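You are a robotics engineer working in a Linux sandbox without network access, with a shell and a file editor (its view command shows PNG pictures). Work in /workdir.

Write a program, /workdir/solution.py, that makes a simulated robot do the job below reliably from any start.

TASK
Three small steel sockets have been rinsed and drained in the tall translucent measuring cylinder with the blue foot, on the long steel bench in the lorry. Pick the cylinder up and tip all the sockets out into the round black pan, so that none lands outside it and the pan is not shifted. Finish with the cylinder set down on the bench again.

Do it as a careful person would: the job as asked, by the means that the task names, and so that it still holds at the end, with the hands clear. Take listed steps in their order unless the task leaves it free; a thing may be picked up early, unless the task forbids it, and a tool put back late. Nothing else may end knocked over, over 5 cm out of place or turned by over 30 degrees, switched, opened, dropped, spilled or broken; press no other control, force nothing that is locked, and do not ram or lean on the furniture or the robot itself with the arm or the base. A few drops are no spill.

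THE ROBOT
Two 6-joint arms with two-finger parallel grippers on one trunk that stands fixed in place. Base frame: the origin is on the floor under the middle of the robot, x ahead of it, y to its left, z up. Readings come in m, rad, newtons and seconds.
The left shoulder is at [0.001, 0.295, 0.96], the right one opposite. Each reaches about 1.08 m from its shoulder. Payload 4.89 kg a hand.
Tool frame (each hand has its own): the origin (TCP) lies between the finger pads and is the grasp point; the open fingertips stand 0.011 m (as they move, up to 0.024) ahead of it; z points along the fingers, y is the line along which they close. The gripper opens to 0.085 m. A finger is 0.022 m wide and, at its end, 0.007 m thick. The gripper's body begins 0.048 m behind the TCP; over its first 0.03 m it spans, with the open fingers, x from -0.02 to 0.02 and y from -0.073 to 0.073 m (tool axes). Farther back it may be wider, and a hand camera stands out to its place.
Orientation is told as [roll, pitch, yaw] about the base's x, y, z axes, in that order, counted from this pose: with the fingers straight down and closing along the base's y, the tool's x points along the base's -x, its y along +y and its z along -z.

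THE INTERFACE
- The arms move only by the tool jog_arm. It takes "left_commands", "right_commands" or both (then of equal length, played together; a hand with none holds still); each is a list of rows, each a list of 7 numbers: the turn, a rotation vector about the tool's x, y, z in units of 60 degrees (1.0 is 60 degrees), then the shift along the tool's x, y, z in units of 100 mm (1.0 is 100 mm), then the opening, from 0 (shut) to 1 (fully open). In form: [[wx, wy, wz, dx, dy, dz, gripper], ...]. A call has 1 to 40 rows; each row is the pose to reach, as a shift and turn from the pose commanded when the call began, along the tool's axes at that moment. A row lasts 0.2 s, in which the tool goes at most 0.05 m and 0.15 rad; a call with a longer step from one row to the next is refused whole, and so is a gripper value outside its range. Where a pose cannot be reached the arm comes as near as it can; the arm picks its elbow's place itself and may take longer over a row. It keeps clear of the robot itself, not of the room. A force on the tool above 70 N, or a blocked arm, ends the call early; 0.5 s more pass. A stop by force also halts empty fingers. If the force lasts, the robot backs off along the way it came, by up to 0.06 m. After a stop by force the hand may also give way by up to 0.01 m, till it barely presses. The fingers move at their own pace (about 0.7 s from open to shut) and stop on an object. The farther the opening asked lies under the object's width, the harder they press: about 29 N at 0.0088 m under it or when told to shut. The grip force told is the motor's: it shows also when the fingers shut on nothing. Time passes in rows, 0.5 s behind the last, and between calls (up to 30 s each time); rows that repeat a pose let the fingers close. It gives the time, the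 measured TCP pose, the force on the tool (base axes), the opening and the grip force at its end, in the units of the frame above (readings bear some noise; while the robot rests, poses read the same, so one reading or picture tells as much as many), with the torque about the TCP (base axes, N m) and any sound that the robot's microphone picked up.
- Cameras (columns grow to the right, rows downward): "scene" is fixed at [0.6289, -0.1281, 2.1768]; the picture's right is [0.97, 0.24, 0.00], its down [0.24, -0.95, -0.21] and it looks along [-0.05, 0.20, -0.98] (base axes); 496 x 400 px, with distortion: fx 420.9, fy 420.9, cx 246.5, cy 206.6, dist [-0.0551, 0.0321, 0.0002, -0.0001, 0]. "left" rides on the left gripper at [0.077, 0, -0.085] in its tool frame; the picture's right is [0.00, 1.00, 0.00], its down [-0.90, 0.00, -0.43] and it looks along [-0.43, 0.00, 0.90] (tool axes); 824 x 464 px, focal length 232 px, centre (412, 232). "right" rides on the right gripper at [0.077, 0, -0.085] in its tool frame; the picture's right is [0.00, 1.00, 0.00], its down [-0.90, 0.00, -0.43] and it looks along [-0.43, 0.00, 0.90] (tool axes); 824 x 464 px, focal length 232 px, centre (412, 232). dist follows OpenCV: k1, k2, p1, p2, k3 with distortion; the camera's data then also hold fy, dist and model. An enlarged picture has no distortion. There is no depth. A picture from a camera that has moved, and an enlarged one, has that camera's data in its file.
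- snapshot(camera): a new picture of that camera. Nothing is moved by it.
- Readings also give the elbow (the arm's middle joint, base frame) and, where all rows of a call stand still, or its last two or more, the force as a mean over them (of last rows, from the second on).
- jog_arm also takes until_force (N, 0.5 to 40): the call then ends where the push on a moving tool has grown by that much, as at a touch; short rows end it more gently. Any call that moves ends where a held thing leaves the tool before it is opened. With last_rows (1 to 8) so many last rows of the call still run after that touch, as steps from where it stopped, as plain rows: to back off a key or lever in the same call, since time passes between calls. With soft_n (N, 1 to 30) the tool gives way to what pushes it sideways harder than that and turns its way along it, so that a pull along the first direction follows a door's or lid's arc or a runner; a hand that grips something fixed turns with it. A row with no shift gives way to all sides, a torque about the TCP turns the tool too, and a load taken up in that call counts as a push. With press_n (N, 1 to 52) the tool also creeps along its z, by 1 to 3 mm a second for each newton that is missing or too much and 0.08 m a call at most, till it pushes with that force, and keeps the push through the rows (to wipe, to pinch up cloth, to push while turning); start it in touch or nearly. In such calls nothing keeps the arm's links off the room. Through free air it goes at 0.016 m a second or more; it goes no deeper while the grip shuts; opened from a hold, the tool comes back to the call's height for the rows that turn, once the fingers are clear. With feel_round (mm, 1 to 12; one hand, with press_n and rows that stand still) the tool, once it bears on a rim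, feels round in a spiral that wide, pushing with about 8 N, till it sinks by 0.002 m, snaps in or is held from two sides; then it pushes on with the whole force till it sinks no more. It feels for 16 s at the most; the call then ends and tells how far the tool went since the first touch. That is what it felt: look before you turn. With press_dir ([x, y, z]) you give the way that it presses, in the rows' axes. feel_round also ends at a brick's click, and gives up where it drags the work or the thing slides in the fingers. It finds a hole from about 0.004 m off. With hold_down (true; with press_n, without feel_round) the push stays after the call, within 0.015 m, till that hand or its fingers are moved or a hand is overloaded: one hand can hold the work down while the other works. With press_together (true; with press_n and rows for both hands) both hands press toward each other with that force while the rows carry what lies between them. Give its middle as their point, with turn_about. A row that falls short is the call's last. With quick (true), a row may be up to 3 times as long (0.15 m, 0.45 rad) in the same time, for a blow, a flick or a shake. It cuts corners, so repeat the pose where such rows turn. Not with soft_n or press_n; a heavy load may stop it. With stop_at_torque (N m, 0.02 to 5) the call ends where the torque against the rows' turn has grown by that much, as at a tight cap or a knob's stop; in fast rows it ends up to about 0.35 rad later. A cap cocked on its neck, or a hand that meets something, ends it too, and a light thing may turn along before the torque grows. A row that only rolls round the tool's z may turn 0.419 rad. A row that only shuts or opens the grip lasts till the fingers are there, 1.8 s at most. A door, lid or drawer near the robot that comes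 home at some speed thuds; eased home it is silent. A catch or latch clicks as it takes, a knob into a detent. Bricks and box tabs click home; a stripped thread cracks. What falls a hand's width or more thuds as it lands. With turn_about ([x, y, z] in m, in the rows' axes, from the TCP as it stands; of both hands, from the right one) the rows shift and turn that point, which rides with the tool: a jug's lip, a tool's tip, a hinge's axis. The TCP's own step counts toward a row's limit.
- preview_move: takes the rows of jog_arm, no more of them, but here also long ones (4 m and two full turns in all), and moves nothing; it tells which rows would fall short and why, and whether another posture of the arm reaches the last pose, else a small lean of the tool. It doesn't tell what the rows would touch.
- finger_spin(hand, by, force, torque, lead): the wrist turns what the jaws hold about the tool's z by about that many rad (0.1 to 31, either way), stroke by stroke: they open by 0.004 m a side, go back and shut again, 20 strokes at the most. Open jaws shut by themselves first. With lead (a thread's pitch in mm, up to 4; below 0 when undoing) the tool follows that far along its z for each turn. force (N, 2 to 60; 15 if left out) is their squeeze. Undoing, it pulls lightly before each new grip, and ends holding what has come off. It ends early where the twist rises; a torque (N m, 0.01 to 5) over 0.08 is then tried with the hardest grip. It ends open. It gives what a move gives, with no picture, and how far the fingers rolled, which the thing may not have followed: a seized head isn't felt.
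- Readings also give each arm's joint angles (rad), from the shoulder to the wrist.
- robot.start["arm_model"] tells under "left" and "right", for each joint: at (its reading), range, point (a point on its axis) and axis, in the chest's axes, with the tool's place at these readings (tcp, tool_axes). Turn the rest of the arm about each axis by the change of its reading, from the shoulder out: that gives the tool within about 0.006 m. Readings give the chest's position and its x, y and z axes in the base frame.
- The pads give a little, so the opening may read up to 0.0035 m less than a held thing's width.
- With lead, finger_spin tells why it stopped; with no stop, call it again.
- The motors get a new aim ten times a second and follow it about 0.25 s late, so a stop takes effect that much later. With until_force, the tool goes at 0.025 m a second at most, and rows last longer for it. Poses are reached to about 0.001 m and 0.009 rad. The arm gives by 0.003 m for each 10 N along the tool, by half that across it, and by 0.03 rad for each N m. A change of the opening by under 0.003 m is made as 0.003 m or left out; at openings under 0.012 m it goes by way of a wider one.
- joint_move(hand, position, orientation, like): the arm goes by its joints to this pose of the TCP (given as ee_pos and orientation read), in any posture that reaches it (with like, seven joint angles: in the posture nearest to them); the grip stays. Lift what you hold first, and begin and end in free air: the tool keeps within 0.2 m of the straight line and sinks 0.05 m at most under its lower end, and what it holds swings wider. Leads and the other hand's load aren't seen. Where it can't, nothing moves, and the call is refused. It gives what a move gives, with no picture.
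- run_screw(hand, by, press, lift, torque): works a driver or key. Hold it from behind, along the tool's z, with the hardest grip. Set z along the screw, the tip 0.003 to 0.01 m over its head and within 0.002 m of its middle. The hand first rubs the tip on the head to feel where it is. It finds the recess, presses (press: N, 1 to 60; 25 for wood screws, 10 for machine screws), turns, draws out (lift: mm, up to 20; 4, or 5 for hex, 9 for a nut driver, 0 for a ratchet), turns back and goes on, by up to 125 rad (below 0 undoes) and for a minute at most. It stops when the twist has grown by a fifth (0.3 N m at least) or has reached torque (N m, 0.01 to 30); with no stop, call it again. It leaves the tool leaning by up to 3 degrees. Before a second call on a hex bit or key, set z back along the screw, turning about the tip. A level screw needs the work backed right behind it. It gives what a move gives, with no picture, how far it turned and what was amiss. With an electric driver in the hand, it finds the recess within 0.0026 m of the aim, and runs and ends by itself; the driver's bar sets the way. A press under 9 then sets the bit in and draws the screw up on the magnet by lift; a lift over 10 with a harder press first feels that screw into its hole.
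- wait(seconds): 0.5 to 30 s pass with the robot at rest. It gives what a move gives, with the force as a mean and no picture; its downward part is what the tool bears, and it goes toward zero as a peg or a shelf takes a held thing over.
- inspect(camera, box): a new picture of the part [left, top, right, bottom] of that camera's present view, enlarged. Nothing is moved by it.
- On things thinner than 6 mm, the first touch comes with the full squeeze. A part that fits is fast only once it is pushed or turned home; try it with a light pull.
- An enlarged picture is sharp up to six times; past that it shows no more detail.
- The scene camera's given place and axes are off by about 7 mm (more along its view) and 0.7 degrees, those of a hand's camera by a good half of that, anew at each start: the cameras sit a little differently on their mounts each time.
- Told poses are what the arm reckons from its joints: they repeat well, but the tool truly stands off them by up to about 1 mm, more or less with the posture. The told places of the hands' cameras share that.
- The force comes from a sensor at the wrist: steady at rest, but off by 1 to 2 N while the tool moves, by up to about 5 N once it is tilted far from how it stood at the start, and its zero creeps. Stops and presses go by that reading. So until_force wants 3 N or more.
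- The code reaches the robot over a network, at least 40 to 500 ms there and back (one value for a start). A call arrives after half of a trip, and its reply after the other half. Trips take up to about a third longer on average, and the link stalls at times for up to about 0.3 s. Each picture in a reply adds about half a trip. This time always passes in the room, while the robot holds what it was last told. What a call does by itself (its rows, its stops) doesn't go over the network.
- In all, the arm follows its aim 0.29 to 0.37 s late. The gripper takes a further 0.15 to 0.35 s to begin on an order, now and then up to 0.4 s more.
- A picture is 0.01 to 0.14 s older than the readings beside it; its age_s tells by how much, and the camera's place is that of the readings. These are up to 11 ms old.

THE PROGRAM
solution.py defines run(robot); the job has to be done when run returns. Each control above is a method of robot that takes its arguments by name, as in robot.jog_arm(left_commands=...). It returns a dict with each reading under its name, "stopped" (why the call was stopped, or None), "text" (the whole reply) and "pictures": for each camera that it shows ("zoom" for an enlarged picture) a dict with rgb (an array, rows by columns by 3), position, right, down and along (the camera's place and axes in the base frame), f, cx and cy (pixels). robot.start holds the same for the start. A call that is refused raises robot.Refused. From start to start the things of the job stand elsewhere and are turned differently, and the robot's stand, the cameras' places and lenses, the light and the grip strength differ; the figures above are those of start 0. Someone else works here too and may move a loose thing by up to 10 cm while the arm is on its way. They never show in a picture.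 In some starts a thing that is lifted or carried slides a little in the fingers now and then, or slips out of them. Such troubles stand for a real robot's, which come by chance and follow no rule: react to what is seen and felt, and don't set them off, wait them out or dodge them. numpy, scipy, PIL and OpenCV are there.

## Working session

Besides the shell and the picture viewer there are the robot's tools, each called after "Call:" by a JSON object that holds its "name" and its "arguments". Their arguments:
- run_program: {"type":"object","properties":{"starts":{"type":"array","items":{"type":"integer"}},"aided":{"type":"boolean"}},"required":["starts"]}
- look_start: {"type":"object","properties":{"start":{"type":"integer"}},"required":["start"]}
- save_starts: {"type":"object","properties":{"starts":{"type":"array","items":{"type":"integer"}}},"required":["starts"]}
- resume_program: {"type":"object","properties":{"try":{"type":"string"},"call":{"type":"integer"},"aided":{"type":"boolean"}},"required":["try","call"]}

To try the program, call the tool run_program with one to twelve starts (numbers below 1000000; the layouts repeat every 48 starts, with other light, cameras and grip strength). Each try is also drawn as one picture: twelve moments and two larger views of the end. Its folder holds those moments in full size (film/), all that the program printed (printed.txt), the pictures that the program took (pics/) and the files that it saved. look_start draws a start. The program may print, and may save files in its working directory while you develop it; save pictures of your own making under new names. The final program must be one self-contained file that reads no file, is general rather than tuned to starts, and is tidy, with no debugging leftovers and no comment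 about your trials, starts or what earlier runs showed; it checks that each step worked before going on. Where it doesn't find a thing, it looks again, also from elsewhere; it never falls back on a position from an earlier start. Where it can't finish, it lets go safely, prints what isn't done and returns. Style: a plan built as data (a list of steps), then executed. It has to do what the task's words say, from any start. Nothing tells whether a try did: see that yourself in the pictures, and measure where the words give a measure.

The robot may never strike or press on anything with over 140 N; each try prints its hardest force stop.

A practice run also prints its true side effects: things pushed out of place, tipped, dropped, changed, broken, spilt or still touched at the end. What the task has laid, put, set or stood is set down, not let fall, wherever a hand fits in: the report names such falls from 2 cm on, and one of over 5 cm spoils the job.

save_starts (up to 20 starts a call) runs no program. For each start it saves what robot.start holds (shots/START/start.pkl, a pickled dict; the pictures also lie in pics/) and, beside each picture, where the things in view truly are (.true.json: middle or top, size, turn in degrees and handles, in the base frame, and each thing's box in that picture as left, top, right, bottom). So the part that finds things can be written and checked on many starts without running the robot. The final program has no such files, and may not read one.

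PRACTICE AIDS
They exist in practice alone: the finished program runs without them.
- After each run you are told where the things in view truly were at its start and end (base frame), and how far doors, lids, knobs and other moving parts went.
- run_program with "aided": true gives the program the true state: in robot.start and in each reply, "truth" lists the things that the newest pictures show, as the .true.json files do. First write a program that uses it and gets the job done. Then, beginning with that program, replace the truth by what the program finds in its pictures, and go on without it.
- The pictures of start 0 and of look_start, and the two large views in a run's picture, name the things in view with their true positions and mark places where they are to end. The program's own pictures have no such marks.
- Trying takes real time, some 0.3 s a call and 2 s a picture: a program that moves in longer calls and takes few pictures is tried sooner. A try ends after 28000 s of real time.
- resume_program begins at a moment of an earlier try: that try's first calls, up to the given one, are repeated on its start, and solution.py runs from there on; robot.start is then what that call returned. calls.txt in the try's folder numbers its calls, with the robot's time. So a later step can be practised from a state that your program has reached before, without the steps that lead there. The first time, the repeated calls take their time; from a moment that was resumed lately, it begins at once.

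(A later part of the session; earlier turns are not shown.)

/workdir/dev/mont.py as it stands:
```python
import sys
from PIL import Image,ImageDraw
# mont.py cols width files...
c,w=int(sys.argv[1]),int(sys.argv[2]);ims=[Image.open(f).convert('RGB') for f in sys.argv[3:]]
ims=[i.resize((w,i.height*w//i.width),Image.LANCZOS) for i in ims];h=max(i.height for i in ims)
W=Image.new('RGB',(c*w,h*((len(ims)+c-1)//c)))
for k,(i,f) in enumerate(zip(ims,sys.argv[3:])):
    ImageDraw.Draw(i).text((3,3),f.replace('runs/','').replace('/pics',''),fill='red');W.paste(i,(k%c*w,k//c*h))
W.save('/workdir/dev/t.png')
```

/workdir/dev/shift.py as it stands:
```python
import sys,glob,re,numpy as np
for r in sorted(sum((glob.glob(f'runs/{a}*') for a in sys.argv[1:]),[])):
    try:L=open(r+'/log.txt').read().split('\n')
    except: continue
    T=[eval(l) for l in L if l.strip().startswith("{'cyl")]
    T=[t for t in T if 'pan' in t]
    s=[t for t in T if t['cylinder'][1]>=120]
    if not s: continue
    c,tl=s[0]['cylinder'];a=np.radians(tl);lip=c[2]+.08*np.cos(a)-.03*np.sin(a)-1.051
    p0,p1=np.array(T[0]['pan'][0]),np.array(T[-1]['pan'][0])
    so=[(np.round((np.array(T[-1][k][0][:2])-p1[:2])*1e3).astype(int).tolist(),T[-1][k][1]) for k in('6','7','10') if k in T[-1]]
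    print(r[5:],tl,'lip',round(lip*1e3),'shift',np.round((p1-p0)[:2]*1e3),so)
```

Call:
{"name": "run_program", "arguments": {"starts": [203,208,211,212,213,215,223,116,236,237,238,239], "aided": true}}

```text
start 203: the program ran to its end; ended at 101 s after 51 calls; force stops 0; side effects: none; picture: runs/014_start203/film.png
truly, at the start (base frame, m): measuring cylinder middle [0.8, -0.025, 1.131], turned 180.0 degrees; drain pan middle [0.729, 0.425, 1.086], turned 157.0 degrees; 6 mm socket middle [0.809, -0.036, 1.069], turned 180.0 degrees; 7 mm socket middle [0.809, -0.014, 1.069], turned 180.0 degrees; 10 mm socket middle [0.787, -0.025, 1.069], turned 180.0 degrees
truly, at the end (base frame, m): measuring cylinder middle [0.796, -0.024, 1.131], turned -178.0 degrees; drain pan middle [0.729, 0.425, 1.086], turned 157.0 degrees; 6 mm socket middle [0.668, 0.492, 1.061], turned -158.0 degrees; 7 mm socket middle [0.775, 0.502, 1.062], turned -161.0 degrees; 10 mm socket middle [0.687, 0.486, 1.064], turned 16.0 degrees
truly, parts that move: vice jaw slides from 0 (shut) to 90 (open) mm: 0 at the start, 0 to 0 on the way, 0 at the end
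Done: the sockets lie in the pan and the cylinder stands on the bench.

start 208: the program ran to its end; ended at 85 s after 51 calls; force stops 0; side effects: none; picture: runs/014_start208/film.png
truly, at the start (base frame, m): measuring cylinder middle [0.75, -0.331, 1.131], turned 180.0 degrees; drain pan middle [0.727, 0.113, 1.086], turned -36.0 degrees; 6 mm socket middle [0.759, -0.342, 1.069], turned 180.0 degrees; 10 mm socket middle [0.737, -0.331, 1.069], turned 180.0 degrees
truly, at the end (base frame, m): measuring cylinder middle [0.741, -0.332, 1.131], turned 179.0 degrees; drain pan middle [0.727, 0.113, 1.086], turned -36.0 degrees; 6 mm socket middle [0.698, 0.187, 1.062], turned -12.0 degrees; 7 mm socket middle [0.786, 0.186, 1.062], turned 40.0 degrees; 10 mm socket middle [0.681, 0.159, 1.064], turned 10.0 degrees
Done: the sockets lie in the pan and the cylinder stands on the bench.

start 211: the program ran to its end; ended at 83 s after 53 calls; force stops 0; side effects: none; picture: runs/014_start211/film.png
truly, at the start (base frame, m): measuring cylinder middle [0.852, -0.151, 1.131], turned -180.0 degrees; drain pan middle [0.846, 0.183, 1.086], turned -106.0 degrees; 6 mm socket middle [0.861, -0.162, 1.069], turned 180.0 degrees; 7 mm socket middle [0.861, -0.14, 1.069], turned -180.0 degrees; 10 mm socket middle [0.839, -0.151, 1.069], turned -180.0 degrees
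truly, at the end (base frame, m): measuring cylinder middle [0.845, -0.148, 1.131], turned 177.0 degrees; drain pan middle [0.846, 0.183, 1.086], turned -106.0 degrees; 6 mm socket middle [0.858, 0.266, 1.062], turned -174.0 degrees; 7 mm socket middle [0.841, 0.264, 1.062], turned 171.0 degrees; 10 mm socket middle [0.775, 0.219, 1.064], turned -149.0 degrees
Done: the sockets lie in the pan and the cylinder stands on the bench.

start 212: the program ran to its end; ended at 98 s after 53 calls; force stops 0; side effects: none; picture: runs/014_start212/film.png
truly, at the start (base frame, m): measuring cylinder middle [0.8, 0.004, 1.131], turned 180.0 degrees; drain pan middle [0.824, 0.475, 1.086], turned 114.0 degrees; 6 mm socket middle [0.809, -0.007, 1.069], turned 180.0 degrees; 7 mm socket middle [0.809, 0.015, 1.069], turned 180.0 degrees; 10 mm socket middle [0.787, 0.004, 1.069], turned 180.0 degrees
truly, at the end (base frame, m): measuring cylinder middle [0.795, 0.006, 1.131], turned -177.0 degrees; drain pan middle [0.824, 0.475, 1.086], turned 114.0 degrees; 6 mm socket middle [0.857, 0.559, 1.061], turned 28.0 degrees; 7 mm socket middle [0.814, 0.564, 1.069], turned 134.0 degrees; 10 mm socket middle [0.798, 0.558, 1.069], turned 162.0 degrees
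truly, parts that move: vice jaw slides from 0 (shut) to 90 (open) mm: 0 at the start, 0 to 0 on the way, 0 at the end
Done: the sockets lie in the pan and the cylinder stands on the bench.

start 213: the program ran to its end; ended at 114 s after 77 calls; force stops 0; side effects: none; picture: runs/014_start213/film.png
truly, at the start (base frame, m): measuring cylinder middle [0.865, -0.151, 1.131], turned 180.0 degrees; drain pan middle [1.006, 0.109, 1.086], turned -24.0 degrees; 6 mm socket middle [0.874, -0.162, 1.069], turned 180.0 degrees; 7 mm socket middle [0.874, -0.14, 1.069], turned 180.0 degrees; 10 mm socket middle [0.852, -0.151, 1.069], turned 180.0 degrees
truly, at the end (base frame, m): measuring cylinder middle [0.862, -0.15, 1.131], turned 171.0 degrees; drain pan middle [1.006, 0.11, 1.086], turned -24.0 degrees; 6 mm socket middle [1.028, 0.062, 1.062], turned 91.0 degrees; 7 mm socket middle [0.985, 0.168, 1.062], turned -83.0 degrees; 10 mm socket middle [1.086, 0.158, 1.064], turned 21.0 degrees
Looking again, because the cylinder has slid down in the fingers.
Done: the sockets lie in the pan and the cylinder stands on the bench.

start 215: the program ran to its end; ended at 96 s after 51 calls; force stops 0; side effects: none; picture: runs/014_start215/film.png
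truly, at the start (base frame, m): measuring cylinder middle [0.706, -0.151, 1.131], turned 180.0 degrees; drain pan middle [0.867, 0.072, 1.086], turned -73.0 degrees; 6 mm socket middle [0.715, -0.162, 1.069], turned 180.0 degrees; 10 mm socket middle [0.693, -0.151, 1.069], turned 180.0 degrees
truly, at the end (base frame, m): measuring cylinder middle [0.694, -0.156, 1.131], turned 169.0 degrees; drain pan middle [0.866, 0.073, 1.086], turned -73.0 degrees; 6 mm socket middle [0.888, 0.123, 1.062], turned 80.0 degrees; 7 mm socket middle [0.803, 0.134, 1.062], turned -80.0 degrees; 10 mm socket middle [0.843, 0.154, 1.069], turned -127.0 degrees
Done: the sockets lie in the pan and the cylinder stands on the bench.

start 223: the program ran to its end; ended at 87 s after 51 calls; force stops 0; side effects: none; picture: runs/014_start223/film.png
truly, at the start (base frame, m): measuring cylinder middle [0.8, -0.399, 1.131], turned 180.0 degrees; drain pan middle [0.929, 0.058, 1.086], turned -164.0 degrees; 6 mm socket middle [0.809, -0.41, 1.069], turned 180.0 degrees; 7 mm socket middle [0.809, -0.388, 1.069], turned 180.0 degrees; 10 mm socket middle [0.787, -0.399, 1.069], turned 180.0 degrees
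truly, at the end (base frame, m): measuring cylinder middle [0.795, -0.399, 1.131], turned 179.0 degrees; drain pan middle [0.928, 0.059, 1.086], turned -164.0 degrees; 6 mm socket middle [0.924, 0.146, 1.062], turned -81.0 degrees; 7 mm socket middle [1.017, 0.051, 1.062], turned 169.0 degrees; 10 mm socket middle [0.879, 0.132, 1.064], turned 65.0 degrees
Done: the sockets lie in the pan and the cylinder stands on the bench.

start 116: the program ran to its end; ended at 81 s after 51 calls; force stops 0; side effects: none; picture: runs/014_start116/film.png
truly, at the start (base frame, m): measuring cylinder middle [0.8, 0.004, 1.131], turned 180.0 degrees; drain pan middle [0.824, 0.475, 1.086], turned 114.0 degrees; 6 mm socket middle [0.809, -0.007, 1.069], turned 180.0 degrees; 7 mm socket middle [0.809, 0.015, 1.069], turned 180.0 degrees; 10 mm socket middle [0.787, 0.004, 1.069], turned 180.0 degrees
truly, at the end (base frame, m): measuring cylinder middle [0.796, 0.005, 1.131], turned -180.0 degrees; drain pan middle [0.824, 0.476, 1.086], turned 114.0 degrees; 6 mm socket middle [0.823, 0.561, 1.061], turned -171.0 degrees; 7 mm socket middle [0.742, 0.496, 1.062], turned 46.0 degrees; 10 mm socket middle [0.794, 0.526, 1.064], turned -41.0 degrees
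truly, parts that move: vice jaw slides from 0 (shut) to 90 (open) mm: 0 at the start, 0 to 0 on the way, 0 at the end
Done: the sockets lie in the pan and the cylinder stands on the bench.

start 236: the program ran to its end; ended at 168 s after 105 calls; force stops 0; side effects: none; picture: runs/014_start236/film.png
truly, at the start (base frame, m): measuring cylinder middle [0.893, -0.201, 1.131], turned 180.0 degrees; drain pan middle [1.025, 0.247, 1.086], turned 128.0 degrees; 7 mm socket middle [0.902, -0.19, 1.069], turned 180.0 degrees; 10 mm socket middle [0.88, -0.201, 1.069], turned 180.0 degrees
truly, at the end (base frame, m): measuring cylinder middle [0.904, -0.004, 1.131], turned -166.0 degrees; drain pan middle [1.024, 0.249, 1.086], turned 127.0 degrees; 6 mm socket middle [1.068, 0.288, 1.062], turned -122.0 degrees; 7 mm socket middle [1.056, 0.332, 1.062], turned 32.0 degrees; 10 mm socket middle [0.973, 0.286, 1.064], turned 63.0 degrees
Looking again, because the cylinder has slid down in the fingers.
Done: the sockets lie in the pan and the cylinder stands on the bench.

start 237: the program ran to its end; ended at 104 s after 51 calls; force stops 0; side effects: none; picture: runs/014_start237/film.png
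truly, at the start (base frame, m): measuring cylinder middle [0.8, -0.261, 1.131], turned 180.0 degrees; drain pan middle [0.762, 0.097, 1.086], turned 165.0 degrees; 6 mm socket middle [0.809, -0.272, 1.069], turned 180.0 degrees; 7 mm socket middle [0.809, -0.25, 1.069], turned 180.0 degrees; 10 mm socket middle [0.787, -0.261, 1.069], turned 180.0 degrees
truly, at the end (base frame, m): measuring cylinder middle [0.796, -0.262, 1.131], turned 180.0 degrees; drain pan middle [0.762, 0.098, 1.086], turned 165.0 degrees; 6 mm socket middle [0.782, 0.175, 1.062], turned -121.0 degrees; 7 mm socket middle [0.749, 0.097, 1.062], turned 73.0 degrees; 10 mm socket middle [0.752, 0.178, 1.064], turned -48.0 degrees
Done: the sockets lie in the pan and the cylinder stands on the bench.

start 238: the program ran to its end; ended at 95 s after 51 calls; force stops 0; side effects: none; picture: runs/014_start238/film.png
truly, at the start (base frame, m): measuring cylinder middle [0.672, -0.201, 1.131], turned 180.0 degrees; drain pan middle [0.928, 0.121, 1.086], turned -178.0 degrees; 6 mm socket middle [0.681, -0.212, 1.069], turned 180.0 degrees; 7 mm socket middle [0.681, -0.19, 1.069], turned 180.0 degrees; 10 mm socket middle [0.659, -0.201, 1.069], turned 180.0 degrees
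truly, at the end (base frame, m): measuring cylinder middle [0.669, -0.201, 1.131], turned -180.0 degrees; drain pan middle [0.928, 0.121, 1.086], turned -178.0 degrees; 6 mm socket middle [0.975, 0.205, 1.061], turned -109.0 degrees; 7 mm socket middle [0.98, 0.181, 1.062], turned -162.0 degrees; 10 mm socket middle [0.922, 0.164, 1.064], turned -65.0 degrees
Done: the sockets lie in the pan and the cylinder stands on the bench.

start 239: the program ran to its end; ended at 95 s after 55 calls; force stops 0; side effects: none; picture: runs/014_start239/film.png
truly, at the start (base frame, m): measuring cylinder middle [0.75, -0.106, 1.131], turned 180.0 degrees; drain pan middle [0.838, 0.175, 1.086], turned -41.0 degrees; 6 mm socket middle [0.759, -0.117, 1.069], turned 180.0 degrees; 7 mm socket middle [0.759, -0.095, 1.069], turned 180.0 degrees; 10 mm socket middle [0.737, -0.106, 1.069], turned 180.0 degrees
truly, at the end (base frame, m): measuring cylinder middle [0.747, -0.105, 1.131], turned 179.0 degrees; drain pan middle [0.838, 0.175, 1.086], turned -41.0 degrees; 6 mm socket middle [0.844, 0.272, 1.069], turned -150.0 degrees; 7 mm socket middle [0.894, 0.241, 1.062], turned 61.0 degrees; 10 mm socket middle [0.846, 0.256, 1.064], turned 107.0 degrees; vice jaw middle [0.71, 0.75, 1.132], slid to 0.0 (shut 0.0, open 0.09)
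truly, parts that move: vice jaw slides from 0 (shut) to 90 (open) mm: 0 at the start, 0 to 0 on the way, 0 at the end
Done: the sockets lie in the pan and the cylinder stands on the bench.
```

```bash
cd /workdir && python3 dev/rep.py 014; python3 dev/shift.py 014
```

```text
014_start116 79.9 ['step 2,1 raw 3 err 1 pan 7'] off 5 [75, 75, 75, 76] [3]
014_start203 98.4 ['step 3,1 raw 5 err 2 pan 9'] off 7 [87, 84, 82, 79] [3]
014_start208 83.3 ['step 1,1 raw 0 err 1 pan 8'] off 10 [76, 77, 77, 73] [3]
014_start211 81.7 ['step 5,1 raw 7 err 1 pan 10'] off 17 [81, 80, 80, 76] [3]
014_start212 96.3 ['step 2,1 raw 3 err 1 pan 6'] off 17 [74, 74, 74, 62] [3]
014_start213 113.0 ['step 4,1 raw 11 err 1 pan 4', 'step 4,1 raw 11 err 1 pan 5'] off 41 [80, 42, 80, 80, 81, 76] [3] | cylinder has slid down in the fingers.
014_start215 93.0 ['step 2,0 raw 4 err 3 pan 3'] off 13 [74, 75, 74, 64] [3]
014_start223 85.2 ['step 2,1 raw 3 err 1 pan 8'] off 5 [78, 78, 78, 78] [3]
014_start236 166.2 ['step 3,1 raw 5 err 1 pan 7', 'step 3,1 raw 5 err 1 pan 6', 'step 2,1 raw 3 err 2 pan 5'] off 41 [78, 36, 15, 78, 77, 78, 77, 77] [3] | cylinder has slid down in the fingers.
014_start237 100.1 ['step 4,1 raw 6 err 1 pan 5'] off 6 [78, 78, 79, 78] [3]
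014_start238 93.0 ['step 2,1 raw 4 err 2 pan 8'] off 4 [78, 78, 80, 79] [3]
014_start239 94.8 ['step 3,1 raw 3 err 1 pan 2'] off 5 [82, 82, 82, 82] [2, 3]
014_start116 145 lip 99 shift [0. 1.] [([-1, 85], 90), ([-82, 20], 90), ([-30, 50], 90)]
014_start203 145 lip 99 shift [0. 0.] [([-61, 67], 90), ([46, 77], 90), ([-42, 61], 90)]
014_start208 145 lip 99 shift [0. 0.] [([-29, 74], 90), ([59, 73], 90), ([-46, 46], 90)]
014_start211 145 lip 105 shift [0. 0.] [([12, 83], 90), ([-5, 81], 90), ([-71, 36], 90)]
014_start212 145 lip 101 shift [0. 0.] [([33, 84], 90), ([-10, 89], 180), ([-26, 83], 180)]
014_start213 145 lip 96 shift [0. 1.] [([22, -48], 90), ([-21, 58], 90), ([80, 48], 90)]
014_start215 145 lip 99 shift [-1.  1.] [([22, 50], 90), ([-63, 61], 90), ([-23, 81], 180)]
014_start223 145 lip 94 shift [-1.  1.] [([-4, 87], 90), ([89, -8], 90), ([-49, 73], 90)]
014_start236 145 lip 96 shift [-1.  2.] [([44, 39], 90), ([32, 83], 90), ([-51, 37], 90)]
014_start237 145 lip 99 shift [0. 1.] [([20, 77], 90), ([-13, -1], 90), ([-10, 80], 90)]
014_start238 145 lip 100 shift [0. 0.] [([47, 84], 90), ([52, 60], 90), ([-6, 43], 90)]
014_start239 145 lip 99 shift [0. 0.] [([6, 97], 0), ([56, 66], 90), ([8, 81], 90)]
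```

View /workdir/runs/014_start236/film.png

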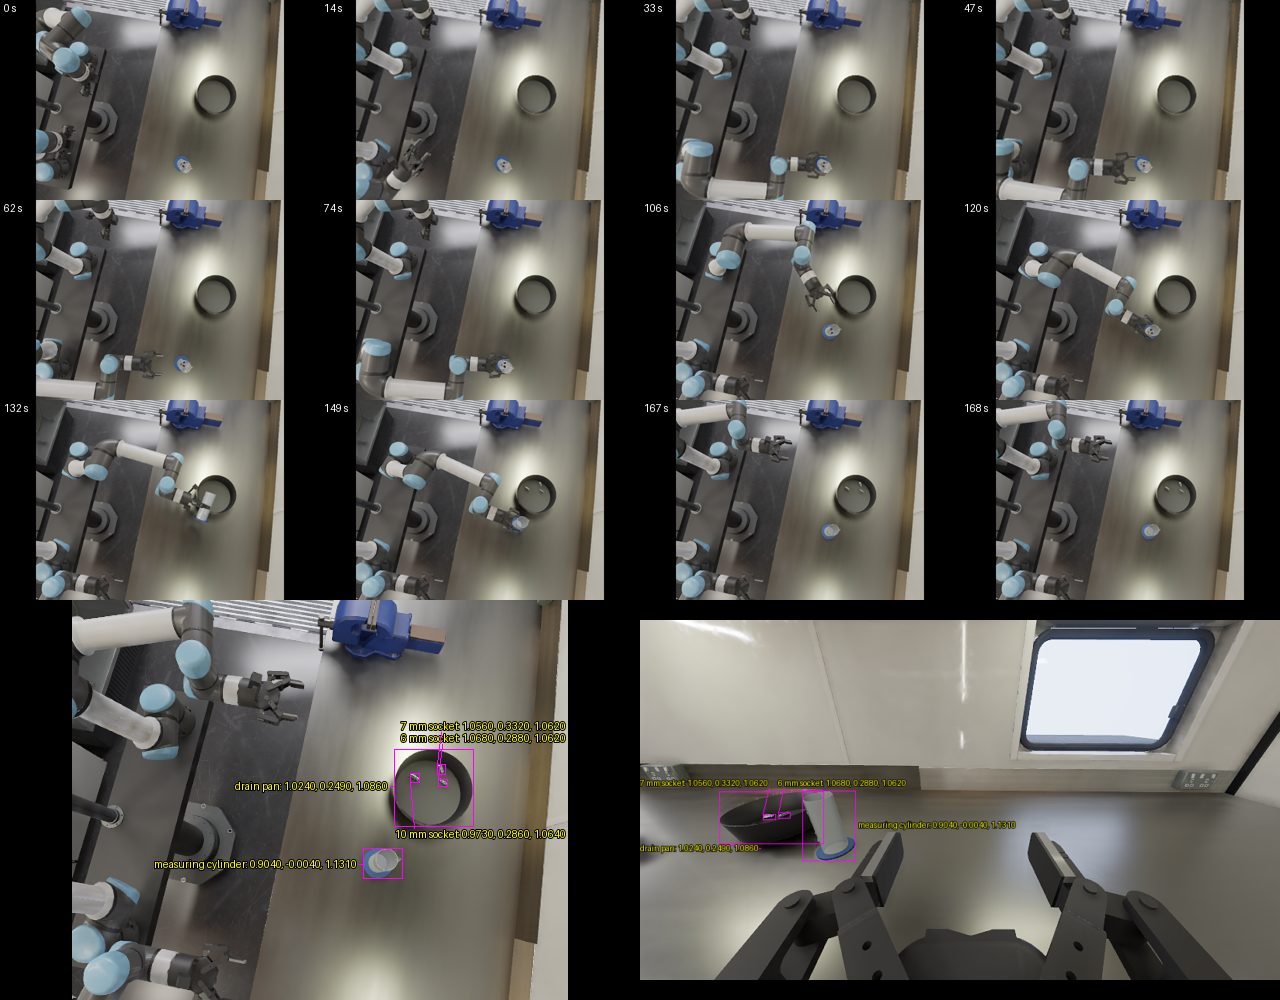

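```bash
cd /workdir && cut -c1-230 runs/014_start236/log.txt | sed -n 1,140p; ls runs/014_start236/pics | head -100 | tr '\n' ' '
```

```text
STEP survey
   pic scene {'cylinder': ([0.893, -0.201, 1.131], 0), 'pan': ([1.025, 0.247, 1.086], 0), '7': ([0.902, -0.19, 1.069], 0), '10': ([0.88, -0.201, 1.069], 0)}
    search (array([1.0235, 0.2695]), np.float64(0.9563508987426758))
    find_pan [1.0235, 0.2695]
    find_vice 0.7095
    find_vice 0.6855
   pic scene {'cylinder': ([0.893, -0.201, 1.131], 0), 'pan': ([1.025, 0.247, 1.086], 0), '7': ([0.902, -0.19, 1.069], 0), '10': ([0.88, -0.201, 1.069], 0)}
    search (array([ 0.8855, -0.179 ]), np.float64(0.9063548757069146))
    find_foot [0.8855, -0.179]
  END survey [ 0.8855 -0.179 ] [1.0235 0.2695] [0. 0.]
4.8 jog_arm right [0.3895, -0.3976, 1.3733] w 0.0852 0.0 F [-0.1, 0.5, -0.1] [-0.07, -0.01, 0.0] None []
8.2 jog_arm left [0.3894, 0.3974, 1.3735] w 0.0852 0.1 F [0.1, -0.1, 0.1] [0.03, 0.01, 0.01] None []
12.7 jog_arm right [0.4339, -0.1534, 1.4155] w 0.0852 0.1 F [-1.8, 0.7, 2.0] [-0.35, -0.05, -0.27] None []
14.4 joint_move right [0.5127, -0.1717, 1.4422] w 0.0852 0.1 F [-0.9, 0.8, 1.4] [-0.18, 0.1, -0.18] None []
18.4 jog_arm right [0.5899, -0.3556, 1.3144] w 0.0852 0.0 F [0.1, -0.5, 0.3] [0.04, 0.06, 0.04] None []
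STEP approach right
21.1 jog_arm right [0.7858, -0.2627, 1.3007] w 0.0852 0.1 F [-0.9, 0.0, 1.8] [-0.17, 0.16, -0.08] None []
   pic scene {'cylinder': ([0.893, -0.201, 1.131], 0), 'pan': ([1.025, 0.247, 1.086], 0), '7': ([0.902, -0.19, 1.069], 0), '10': ([0.88, -0.201, 1.069], 0)}
    search (array([ 0.8855, -0.179 ]), np.float64(0.9073657135465252))
    find_foot [0.8855, -0.179]
23.4 jog_arm right [0.7865, -0.2632, 1.195] w 0.0852 0.1 F [-0.8, -0.2, 2.2] [-0.21, 0.25, -0.05] None []
   pic right {'cylinder': ([0.893, -0.201, 1.131], 0), 'pan': ([1.025, 0.247, 1.086], 0), '6': ([0.902, -0.212, 1.069], 0), '7': ([0.902, -0.19, 1.069], 0), '10': ([0.88, -0.201, 1.069], 0)}
    search (array([ 0.8955, -0.205 ]), np.float64(0.963603347095091))
    find_foot [0.8955, -0.205]
    range_foot [0.8992, -0.2027]
26.4 jog_arm right [0.7577, -0.1994, 1.1946] w 0.0852 0.2 F [-0.3, -1.2, 1.1] [-0.01, 0.16, 0.16] None []
   pic right {'cylinder': ([0.893, -0.201, 1.131], 0), 'pan': ([1.025, 0.247, 1.086], 0), '6': ([0.902, -0.212, 1.069], 0), '7': ([0.902, -0.19, 1.069], 0), '10': ([0.88, -0.201, 1.069], 0)}
    search (array([ 0.8926601 , -0.20569798]), np.float64(0.9588229235480813))
    find_foot [0.8927, -0.2057]
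    range_foot [0.8975, -0.2052]
   pic scene {'cylinder': ([0.893, -0.201, 1.131], 0), 'pan': ([1.025, 0.247, 1.086], 0), '6': ([0.902, -0.212, 1.069], 0), '7': ([0.902, -0.19, 1.069], 0), '10': ([0.88, -0.201, 1.069], 0)}
    search (array([ 0.88583531, -0.1790322 ]), np.float64(0.9015146511704174))
    find_foot [0.8858, -0.179]
   pic scene {'cylinder': ([0.893, -0.201, 1.131], 0), 'pan': ([1.025, 0.247, 1.086], 0), '6': ([0.902, -0.212, 1.069], 0), '7': ([0.902, -0.19, 1.069], 0), '10': ([0.88, -0.201, 1.069], 0)}
    search (array([1.0235, 0.2695]), np.float64(0.9538898468017578))
    find_pan [1.0235, 0.2695]
30.1 jog_arm right [0.8238, -0.212, 1.1333] w 0.0852 0.1 F [0.1, -1.1, 0.5] [-0.01, 0.07, 0.14] None []
   pic right {'cylinder': ([0.893, -0.201, 1.131], 0), 'pan': ([1.025, 0.247, 1.086], 0), '6': ([0.902, -0.212, 1.069], 0), '7': ([0.902, -0.19, 1.069], 0), '10': ([0.88, -0.201, 1.069], 0)}
    search (array([ 0.89300414, -0.20573552]), np.float64(0.9640274047851562))
    find_foot [0.893, -0.2057]
    range_foot [0.8963, -0.205]
33.0 jog_arm right [0.8981, -0.1997, 1.1326] w 0.0852 0.1 F [0.0, -0.7, 0.8] [-0.01, 0.12, 0.07] None []
  END approach [ 0.89383531 -0.2010322 ] [1.0315 0.2475] [ 0.008 -0.022]
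STEP pick_up right
35.3 jog_arm right [0.898, -0.1999, 1.1328] w 0.0591 32.5 F [0.1, -1.1, 0.4] [0.01, 0.06, 0.16] None []
       {'cylinder': ([0.893, -0.2, 1.131], 0), 'pan': ([1.025, 0.247, 1.086], 0), '6': ([0.902, -0.211, 1.069], 0), '7': ([0.902, -0.189, 1.069], 0), '10': ([0.88, -0.2, 1.069], 0)}
   pic right {'cylinder': ([0.893, -0.2, 1.131], 0), 'pan': ([1.025, 0.247, 1.086], 0), '6': ([0.902, -0.211, 1.069], 0), '7': ([0.902, -0.189, 1.069], 0), '10': ([0.88, -0.2, 1.069], 0)}
    rim_height 0.0775
38.8 jog_arm right [0.898, -0.1995, 1.1726] w 0.0579 32.7 F [-0.2, -1.4, 0.0] [0.0, 0.05, 0.13] None []
       {'cylinder': ([0.893, -0.2, 1.131], 0), 'pan': ([1.025, 0.247, 1.086], 0), '6': ([0.904, -0.21, 1.069], 0), '7': ([0.901, -0.188, 1.069], 0), '10': ([0.881, -0.201, 1.069], 0)}
   pic right {'cylinder': ([0.893, -0.2, 1.131], 0), 'pan': ([1.025, 0.247, 1.086], 0), '6': ([0.904, -0.21, 1.069], 0), '7': ([0.901, -0.188, 1.069], 0)}
    rim_height 0.0365
SAY Looking again, because the cylinder has slid down in the fingers.
STEP set_down right
41.0 jog_arm right [0.8979, -0.1995, 1.1726] w 0.0579 32.1 F [-0.4, -0.9, 1.1] [-0.01, 0.05, 0.1] stopped in row 3 (right hand): the force on the tool changed by as much as was asked; the commanded pose now lies on the row's line,
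       {'cylinder': ([0.893, -0.2, 1.131], 0), 'pan': ([1.025, 0.247, 1.086], 0), '6': ([0.903, -0.21, 1.069], 0), '7': ([0.9, -0.188, 1.069], 0)}
42.8 jog_arm right [0.8979, -0.1995, 1.1726] w 0.0852 0.0 F [-0.1, -1.0, 0.6] [0.0, 0.09, 0.12] None []
  END set_down [ 0.8979 -0.1995] [1.0315 0.2475] [ 0.008 -0.022]
STEP withdraw right
45.0 jog_arm right [0.8292, -0.2103, 1.1722] w 0.0852 0.1 F [0.2, -0.6, 0.4] [0.02, 0.09, 0.09] None []
47.1 jog_arm right [0.8294, -0.2098, 1.3012] w 0.0852 0.0 F [0.2, -0.7, -0.3] [0.02, -0.03, 0.07] None []
50.4 jog_arm right [0.5902, -0.3557, 1.3127] w 0.0852 0.1 F [0.9, -0.7, 0.0] [0.02, 0.02, 0.07] None []
  END withdraw [ 0.8979 -0.1995] [1.0315 0.2475] [ 0.008 -0.022]
STEP survey
   pic scene {'cylinder': ([0.893, -0.2, 1.131], 0), 'pan': ([1.025, 0.247, 1.086], 0), '6': ([0.903, -0.21, 1.069], 0), '7': ([0.9, -0.188, 1.069], 0)}
    search (array([1.0235, 0.2695]), np.float64(0.9517510732014974))
    find_pan [1.0235, 0.2695]
    find_vice 0.7115
    find_vice 0.6875
   pic scene {'cylinder': ([0.893, -0.2, 1.131], 0), 'pan': ([1.025, 0.247, 1.086], 0), '6': ([0.903, -0.21, 1.069], 0), '7': ([0.9, -0.188, 1.069], 0)}
    search (array([ 0.886, -0.178]), np.float64(0.9119381691092876))
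    find_foot [0.886, -0.178]
  END survey [ 0.894 -0.2  ] [1.0315 0.2475] [ 0.008 -0.022]
53.9 jog_arm right [0.5902, -0.3554, 1.3137] w 0.0852 0.0 F [0.8, -0.7, 0.2] [0.05, 0.05, 0.07] None []
STEP approach right
56.7 jog_arm right [0.7929, -0.2816, 1.3004] w 0.0852 0.0 F [-0.7, -0.4, 1.1] [-0.09, 0.13, -0.04] None []
   pic scene {'cylinder': ([0.893, -0.2, 1.131], 0), 'pan': ([1.025, 0.247, 1.086], 0), '6': ([0.903, -0.21, 1.069], 0), '7': ([0.9, -0.188, 1.069], 0)}
    search (array([ 0.886, -0.178]), np.float64(0.9145163920388293))
    find_foot [0.886, -0.178]
59.0 jog_arm right [0.793, -0.2813, 1.1949] w 0.0852 0.1 F [-0.5, -0.2, 1.6] [-0.14, 0.16, -0.02] None []
   pic right {'cylinder': ([0.893, -0.2, 1.131], 0), 'pan': ([1.025, 0.247, 1.086], 0), '6': ([0.903, -0.21, 1.069], 0), '7': ([0.9, -0.188, 1.069], 0), '10': ([0.881, -0.201, 1.069], 0)}
    search (array([ 0.8955, -0.204 ]), np.float64(0.9631447863222947))
    find_foot [0.8955, -0.204]
    range_foot [0.8992, -0.201]
61.9 jog_arm right [0.7652, -0.2168, 1.1945] w 0.0852 0.1 F [0.2, -0.8, 0.2] [0.04, 0.01, 0.11] None []
   pic right {'cylinder': ([0.893, -0.2, 1.131], 0), 'pan': ([1.025, 0.247, 1.086], 0), '6': ([0.903, -0.21, 1.069], 0), '7': ([0.9, -0.188, 1.069], 0), '10': ([0.881, -0.201, 1.069], 0)}
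    search (array([ 0.89317266, -0.20453079]), np.float64(0.9619657853070427))
    find_foot [0.8932, -0.2045]
    range_foot [0.8975, -0.204]
   pic scene {'cylinder': ([0.893, -0.2, 1.131], 0), 'pan': ([1.025, 0.247, 1.086], 0), '6': ([0.903, -0.21, 1.069], 0), '7': ([0.9, -0.188, 1.069], 0), '10': ([0.881, -0.201, 1.069], 0)}
    search (array([ 0.88604598, -0.17799132]), np.float64(0.906129979375583))
    find_foot [0.886, -0.178]
   pic scene {'cylinder': ([0.893, -0.2, 1.131], 0), 'pan': ([1.025, 0.247, 1.086], 0), '6': ([0.903, -0.21, 1.069], 0), '7': ([0.9, -0.188, 1.069], 0), '10': ([0.881, -0.201, 1.069], 0)}
    search (array([1.0235, 0.2695]), np.float64(0.9494569778442383))
    find_pan [1.0235, 0.2695]
65.5 jog_arm right [0.8239, -0.2081, 1.1338] w 0.0852 0.1 F [0.4, -1.1, 0.6] [-0.01, 0.11, 0.14] None []
   pic right {'cylinder': ([0.893, -0.2, 1.131], 0), 'pan': ([1.025, 0.247, 1.086], 0), '6': ([0.903, -0.21, 1.069], 0), '7': ([0.9, -0.188, 1.069], 0), '10': ([0.881, -0.201, 1.069], 0)}
    search (array([ 0.89296447, -0.20400609]), np.float64(0.963940649321585))
    find_foot [0.893, -0.204]
    range_foot [0.8964, -0.2037]
68.3 jog_arm right [0.8972, -0.1996, 1.1321] w 0.0852 0.1 F [0.0, -0.9, 0.4] [0.02, 0.05, 0.1] None []
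  END approach [ 0.89304598 -0.19949132] [1.0305 0.248 ] [ 0.007  -0.0215]
STEP pick_up right
70.6 jog_arm right [0.8969, -0.1997, 1.1321] w 0.0579 32.9 F [-0.2, -0.6, 0.7] [0.0, 0.1, 0.09] None []
       {'cylinder': ([0.893, -0.2, 1.131], 0), 'pan': ([1.025, 0.247, 1.086], 0), '6': ([0.904, -0.209, 1.069], 0), '7': ([0.9, -0.188, 1.069], 0), '10': ([0.881, -0.201, 1.069], 0)}
   pic right {'cylinder': ([0.893, -0.2, 1.131], 0), 'pan': ([1.025, 0.247, 1.086], 0), '6': ([0.904, -0.209, 1.069], 0), '7': ([0.9, -0.188, 1.069], 0), '10': ([0.881, -0.201, 1.069], 0)}
    rim_height 0.015
73.4 jog_arm right [0.897, -0.1998, 1.1722] w 0.0579 32.7 F [0.2, -0.8, -1.5] [0.02, 0.0, 0.08] None []
       {'cylinder': ([0.893, -0.2, 1.171], 0), 'pan': ([1.025, 0.247, 1.086], 0), '6': ([0.904, -0.21, 1.109], 0), '7': ([0.9, -0.188, 1.109], 0), '10': ([0.881, -0.201, 1.109], 0)}
   pic right {'cylinder': ([0.893, -0.2, 1.171], 0), 'pan': ([1.025, 0.247, 1.086], 0), '6': ([0.904, -0.21, 1.109], 0), '7': ([0.9, -0.188, 1.109], 0), '10': ([0.881, -0.201, 1.109], 0)}
    rim_height 0.0775
  END pick_up [ 0.89304598 -0.19949132] [1.0305 0.248 ] [ 0.007  -0.0215]
STEP bring_to right [ 0.91278753 -0.00266664]
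77.3 jog_arm right [0.9123, -0.0022, 1.173] w 0.0579 32.7 F [-0.4, -1.1, -0.6] [-0.04, 0.13, 0.12] None []
       {'cylinder': ([0.909, -0.003, 1.172], 0), 'pan': ([1.025, 0.247, 1.086], 0), '6': ([0.921, -0.01, 1.11], 0), '7': ([0.913, 0.01, 1.11], 0), '10': ([0.897, -0.007, 1.11], 0)}
  END bring_to [ 0.89304598 -0.19949132] [1.0305 0.248 ] [ 0.007  -0.0215]
STEP set_down right
81.3 jog_arm right [0.9126, -0.0024, 1.1322] w 0.0579 32.5 F [-0.5, -0.7, 1.7] [-0.08, 0.27, 0.08] stopped in row 16 (right hand): the force on the tool changed by as much as was asked; the commanded pose now lies on the row's lin
       {'cylinder': ([0.909, -0.003, 1.131], 0), 'pan': ([1.025, 0.247, 1.086], 0), '6': ([0.921, -0.011, 1.069], 0), '7': ([0.913, 0.01, 1.069], 0), '10': ([0.897, -0.007, 1.069], 0)}
83.4 jog_arm right [0.9126, -0.0023, 1.1323] w 0.0852 0.1 F [0.1, -0.3, 1.5] [-0.05, 0.21, 0.05] None []
  END set_down [ 0.9126 -0.0024] [1.0305 0.248 ] [ 0.007  -0.0215]
STEP withdraw right
85.5 jog_arm right [0.8461, -0.0247, 1.132] w 0.0852 0.1 F [0.8, -0.1, 1.4] [-0.05, 0.2, 0.03] None []
88.0 jog_arm right [0.8463, -0.0243, 1.3005] w 0.0852 0.0 F [-0.1, -0.3, 0.3] [0.0, 0.04, 0.02] None []
92.2 jog_arm right [0.592, -0.3561, 1.3146] w 0.0852 0.0 F [0.6, -0.8, 0.0] [0.04, 0.01, 0.1] None []
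  END withdraw [ 0.9126 -0.0024] [1.0305 0.248 ] [ 0.007  -0.0215]
96.7 jog_arm left [0.4336, 0.153, 1.4152] w 0.0852 0.0 F [4.0, 0.0, -0.2] [0.0, 0.09, -0.65] None []
98.3 joint_move left [0.5123, 0.1708, 1.4422] w 0.0852 0.1 F [4.4, -0.6, -0.4] [-0.03, -0.13, -0.6] None []
102.2 jog_arm left [0.5905, 0.3544, 1.3127] w 0.0852 0.2 F [1.6, -2.3, -1.4] [-0.01, -0.16, 0.29] None []
STEP approach left
106.0 jog_arm left [0.8306, 0.0987, 1.3029] w 0.0852 0.1 F [3.3, -0.8, -1.3] [-0.13, -0.11, -0.37] None []
   pic scene {'cylinder': ([0.909, -0.003, 1.131], 0), 'pan': ([1.025, 0.247, 1.086], 0), '6': ([0.921, -0.01, 1.069], 0), '7': ([0.913, 0.01, 1.069], 0), '10': ([0.897, -0.007, 1.069], 0)}
    search (array([0.9026, 0.0181]), np.float64(0.9124676199520335))
    find_foot [0.9026, 0.0181]
108.3 jog_arm left [0.8296, 0.0969, 1.1954] w 0.0852 0.1 F [3.3, -1.2, -1.1] [-0.11, -0.11, -0.32] None []
   pic left {'cylinder': ([0.909, -0.003, 1.131], 0), 'pan': ([1.025, 0.247, 1.086], 0), '6': ([0.921, -0.01, 1.069], 0), '7': ([0.913, 0.01, 1.069], 0), '10': ([0.897, -0.007, 1.069], 0)}
    search (array([0.9091, 0.0026]), np.float64(0.9447586287313433))
    find_foot [0.9091, 0.0026]
    range_foot [0.9125, -0.0026]
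111.2 jog_arm left [0.7894, 0.04, 1.1942] w 0.0852 0.1 F [2.2, -1.7, -1.6] [-0.09, -0.17, 0.07] None []
000_left.json 000_left.png 000_right.json 000_right.png 000_scene.json 000_scene.png 001_scene.json 001_scene.png 002_scene.json 002_scene.png 012_scene.json 012_scene.png 014_right.json 014_right.png 017_right.json 017_right.png 018_scene.json 018_scene.png 019_scene.json 019_scene.png 021_right.json 021_right.png 025_scene.json 025_scene.png 026_right.json 026_right.png 028_scene.json 028_scene.png 029_right.json 029_right.png 031_scene.json 031_scene.png 037_scene.json 037_scene.png 038_scene.json 038_scene.png 042_scene.json 042_scene.png 044_right.json 044_right.png 046_right.json 046_right.png 048_scene.json 048_scene.png 049_scene.json 049_scene.png 051_right.json 051_right.png 055_scene.json 055_scene.png 056_right.json 056_right.png 058_scene.json 058_scene.png 059_right.json 059_right.png 061_scene.json 061_scene.png 063_scene.json 063_scene.png 075_scene.json 075_scene.png 077_left.json 077_left.png 079_left.json 079_left.png 080_scene.json 080_scene.png 081_scene.json 081_scene.png 083_left.json 083_left.png 087_scene.json 087_scene.png 088_left.json 088_left.png 090_scene.json 090_scene.png 091_left.json 091_left.png 092_scene.json 092_scene.png 094_scene.json 094_scene.png 095_left.json 095_left.png 096_scene.json 096_scene.png 098_scene.json 098_scene.png 099_scene.json 099_scene.png 102_scene.json 102_scene.png 104_scene.json 104_scene.png 106_scene.json 106_scene.png 107_left.json 107_left.png 
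```

```bash
cd /workdir && python3 dev/mont.py 2 700 runs/014_start236/pics/026_right.png runs/014_start236/pics/029_right.png runs/014_start236/pics/056_right.png runs/014_start236/pics/059_right.png; cat dev/lib.py; cat dev/rep.py; ls dev; cat runs/014_start236/pics/056_right.json
```

```text
import sys,json,glob,pickle,re
sys.path.insert(0,'/workdir/dev')
from vis0 import load
exec(''.join(open(f'/workdir/src/{n}.py').read() for n in('a_geom','b_plan','c_vis','d_job')))
from PIL import Image
def pic(f):
    d={k:(np.array(v) if isinstance(v,list) else v) for k,v in json.load(open(f[:-4]+'.json')).items()}
    d['rgb']=np.array(Image.open(f).convert('RGB'));return d
_search=search;Q=[]
def search(*a,**k):
    r=_search(*a,**k);Q.append(r);return r
import sys,glob,re,numpy as np
# per run: grasp error (mm, along/aside), in-hand offsets, messages
for r in sorted(sum((glob.glob(f'runs/{a}*') for a in sys.argv[1:]),[])):
    try:L=open(r+'/log.txt').read().split('\n')
    except: continue
    o=[];say=[];truth=None;g=[];rf=[];fv=[];so=[];t=0
    for a,b in zip(L,L[1:]):
        m=re.match(r'([\d.]+) (jog_arm|wait) \w+ (\[.*?\]) w ([\d.]+)',a)
        if m:t=m[1]
        if m and b.strip().startswith("{'cyl"):
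            c=eval(b)['cylinder'];o.append(int(np.linalg.norm(np.array(c[0])-eval(m[3]))*1e3))
        if a.startswith('   pic') and "'cylinder'" in a: truth=eval(a[a.index('{'):])
        if 'range_foot' in a: rf.append(np.array(eval(a[a.index('['):])))
        if 'END approach' in a:
            v=[np.array(x.split(),float) for x in re.findall(r'\[(.*?)\]',a)]
            s=f'step {np.linalg.norm(rf[-2]-rf[-3])*1e3:.0f},{np.linalg.norm(rf[-1]-rf[-2])*1e3:.0f}' if len(rf)>2 else ''
            if truth: s+=f' raw {np.linalg.norm(rf[-1]-truth["cylinder"][0][:2])*1e3:.0f} err {np.linalg.norm(v[0]-truth["cylinder"][0][:2])*1e3:.0f}'
            if truth and 'pan' in truth: s+=f' pan {np.linalg.norm(v[1]-truth["pan"][0][:2])*1e3:.0f}'
            g.append(s)
        if 'rim_height' in a: fv.append(round(float(a.split()[-1])*1e3))
        if 'count_sockets' in a: so.append(int(a.split()[-1]))
        if a.startswith(('SAY','REFUSED')) and 'Done' not in a:say.append(a[:130].replace('SAY Looking again, because the','|'))
    print(r[5:],t,g,'off',max(o) if o else '',fv,so,*say)
count.py
count2.py
count3.py
hands.py
kin.py
kinlib.txt
lib.py
m0.png
m1.png
m2.png
mont.py
peep.py
plan_t.py
plan_t2.py
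plan_t3.py
rep.py
seat.py
seat2.py
shift.py
slide.py
summ.py
t.png
t.py
trace.py
vis0.py
vis1.py
vis2.py
watch.py
{"position": [0.8133, -0.2103, 1.2088], "right": [0.1227, -0.9924, -0.0018], "down": [-0.4278, -0.0513, -0.9024], "along": [0.8955, 0.1114, -0.4308], "f": 232.3, "cx": 412.0, "cy": 232.0, "age_s": 0.028}
```

View /workdir/dev/t.png

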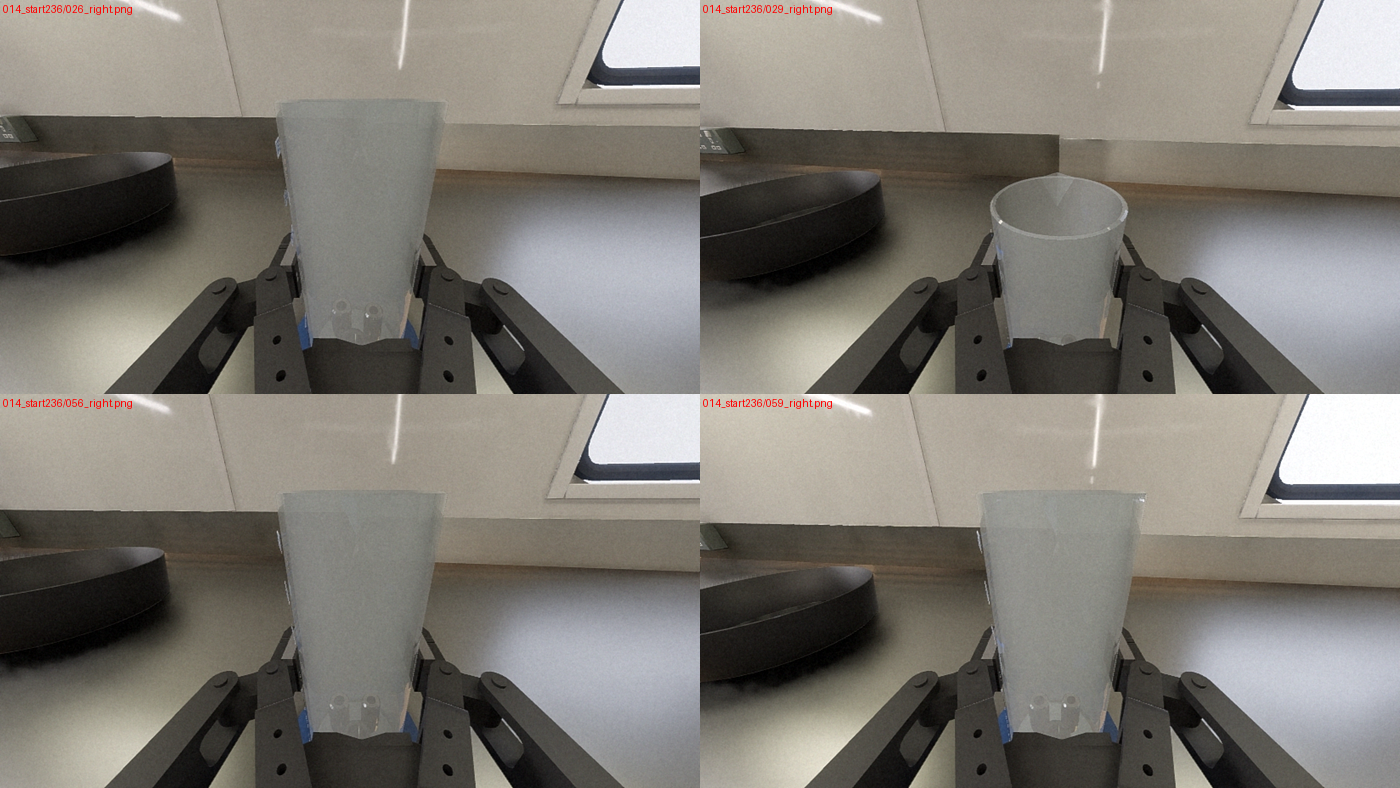

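```bash
cd /workdir && cat dev/seat2.py; ls runs | tr '\n' ' '; head -c 1500 runs/014_start236/calls.txt; nproc
```

```text
exec(open('dev/lib.py').read())
if 'find_seat' not in globals(): exec(open('old/src_v1/c_vis.py').read().split('def find_seat')[1].join(['def find_seat','']))
def held(r):
    L=open(r+'/log.txt').read().split('\n');out=[];M=[]
    for a,b in zip(L,L[1:]):
        m=re.match(r'([\d.]+) (jog_arm|wait) \w+ (\[.*?\]) w ([\d.]+)',a)
        if m and b.strip().startswith("{'cyl"): M.append((np.array(eval(m[3])),eval(b)['cylinder']))
    k=0
    for f in sorted(glob.glob(r+'/pics/*_[lr]*.png'))[2:]:
        q=pic(f);z=.9031*q['along']-.4295*q['down'];x=-.4295*q['along']-.9031*q['down'];R=np.array([x,q['right'],z]).T
        for j in range(k,len(M)):
            p,c=M[j]
            if distance(q['position'],p+R@[.077,0,-.085])<.0025:
                out.append((f,q,Pose(p,R),(np.array(c[0])-p)@R,c[1]));k=j+1;break
    return out
def one(r):
    o=[]
    for f,q,pose,c,tl in held(r):
        if pose.R[2,0]<.99: continue
        s,k=find_seat(q,pose);o.append((f,c,s,k))
    return r,o
if __name__=='__main__':
  from multiprocessing import Pool
  cv2.setNumThreads(1)
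  with Pool(4) as P: R=P.map(one,sorted(sum((glob.glob(f'runs/{a}*') for a in sys.argv[1:]),[])))
  for r,o in R:
    if o:print(r[5:],' '.join(f'{(s[0]-.08-c[0])*1e3:.0f}/{(s[2]-c[2])*1e3:.0f}' for f,c,s,k in o),round(min(k for *_,k in o),2))
004_start12 005_start0 006_start0 007_start0 008_start0 009_start1 009_start12 009_start14 009_start21 009_start26 009_start3 009_start4 009_start7 010_start101 010_start102 010_start105 010_start106 010_start107 010_start109 010_start111 010_start112 010_start113 010_start116 011_start200 011_start201 011_start202 011_start203 011_start204 011_start205 011_start206 011_start207 011_start208 011_start209 011_start210 011_start211 012_start212 012_start213 012_start214 012_start215 012_start216 012_start217 012_start218 012_start219 012_start220 012_start221 012_start222 012_start223 013_start224 013_start225 013_start226 013_start227 013_start228 013_start229 013_start230 013_start231 013_start232 013_start233 013_start234 013_start235 014_start116 014_start203 014_start208 014_start211 014_start212 014_start213 014_start215 014_start223 014_start236 014_start237 014_start238 014_start239 1 0.1 s snapshot
2 0.9 s snapshot
3 4.8 s jog_arm
4 8.2 s jog_arm
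5 12.7 s jog_arm
6 14.4 s joint_move
7 18.4 s jog_arm
8 21.1 s jog_arm
9 21.3 s snapshot
10 23.4 s jog_arm
11 23.6 s snapshot
12 26.4 s jog_arm
13 26.6 s snapshot
14 27.0 s snapshot
15 27.2 s snapshot
16 30.1 s jog_arm
17 30.2 s snapshot
18 33.0 s jog_arm
19 35.3 s jog_arm
20 35.5 s snapshot
21 35.7 s snapshot
22 38.8 s jog_arm
23 39.0 s snapshot
24 39.3 s snapshot
25 41.0 s jog_arm
26 41.1 s snapshot
27 42.8 s jog_arm
28 45.0 s jog_arm
29 47.1 s jog_arm
30 50.4 s jog_arm
31 50.6 s snapshot
32 51.4 s snapshot
33 53.9 s jog_arm
34 56.7 s jog_arm
35 56.9 s snapshot
36 59.0 s jog_arm
37 59.1 s snapshot
38 61.9 s jog_arm
39 62.0 s snapshot
40 62.3 s snapshot
41 62.6 s snapshot
42 65.5 s jog_arm
43 65.6 s snapshot
44 68.3 s jog_arm
45 70.6 s jog_arm
46 70.8 s snapshot
47 71.1 s snapshot
48 73.4 s jog_arm
49 73.5 s snapshot
50 73.8 s snapshot
51 77.3 s jog_arm
52 77.4 s snapshot
53 81.3 s jog_arm
54 81.5 s snapshot
55 83.4 s jog_arm
56 85.5 s jog_arm
57 88.0 s jog_arm
58 92.2 s jog_arm
59 96.7 s jog_arm
60 98.3 s joint_move
61 102.2 s jog_arm
62 106.0 s jog_arm
63 106.2 s snapshot
64 108.3 s jog_arm
65 108.5 s snapshot
66 111.2 s jog_arm
67 111.3 s snapshot
68 111.7 s snapshot
69 112.0 s snapshot
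70 114.6 s jog_arm
71 114.8 s snapshot
72 117.5 s jog_arm
73 119.8 s jog_arm
74 119.9 s snapshot
75 120.2 s snapshot
76 122.5 s jog_arm
77 122.7 s snapshot
78 123.0 s snapshot
79 123.5 s snapshot
80 125.5 s jog_arm
81 125.7 2
```

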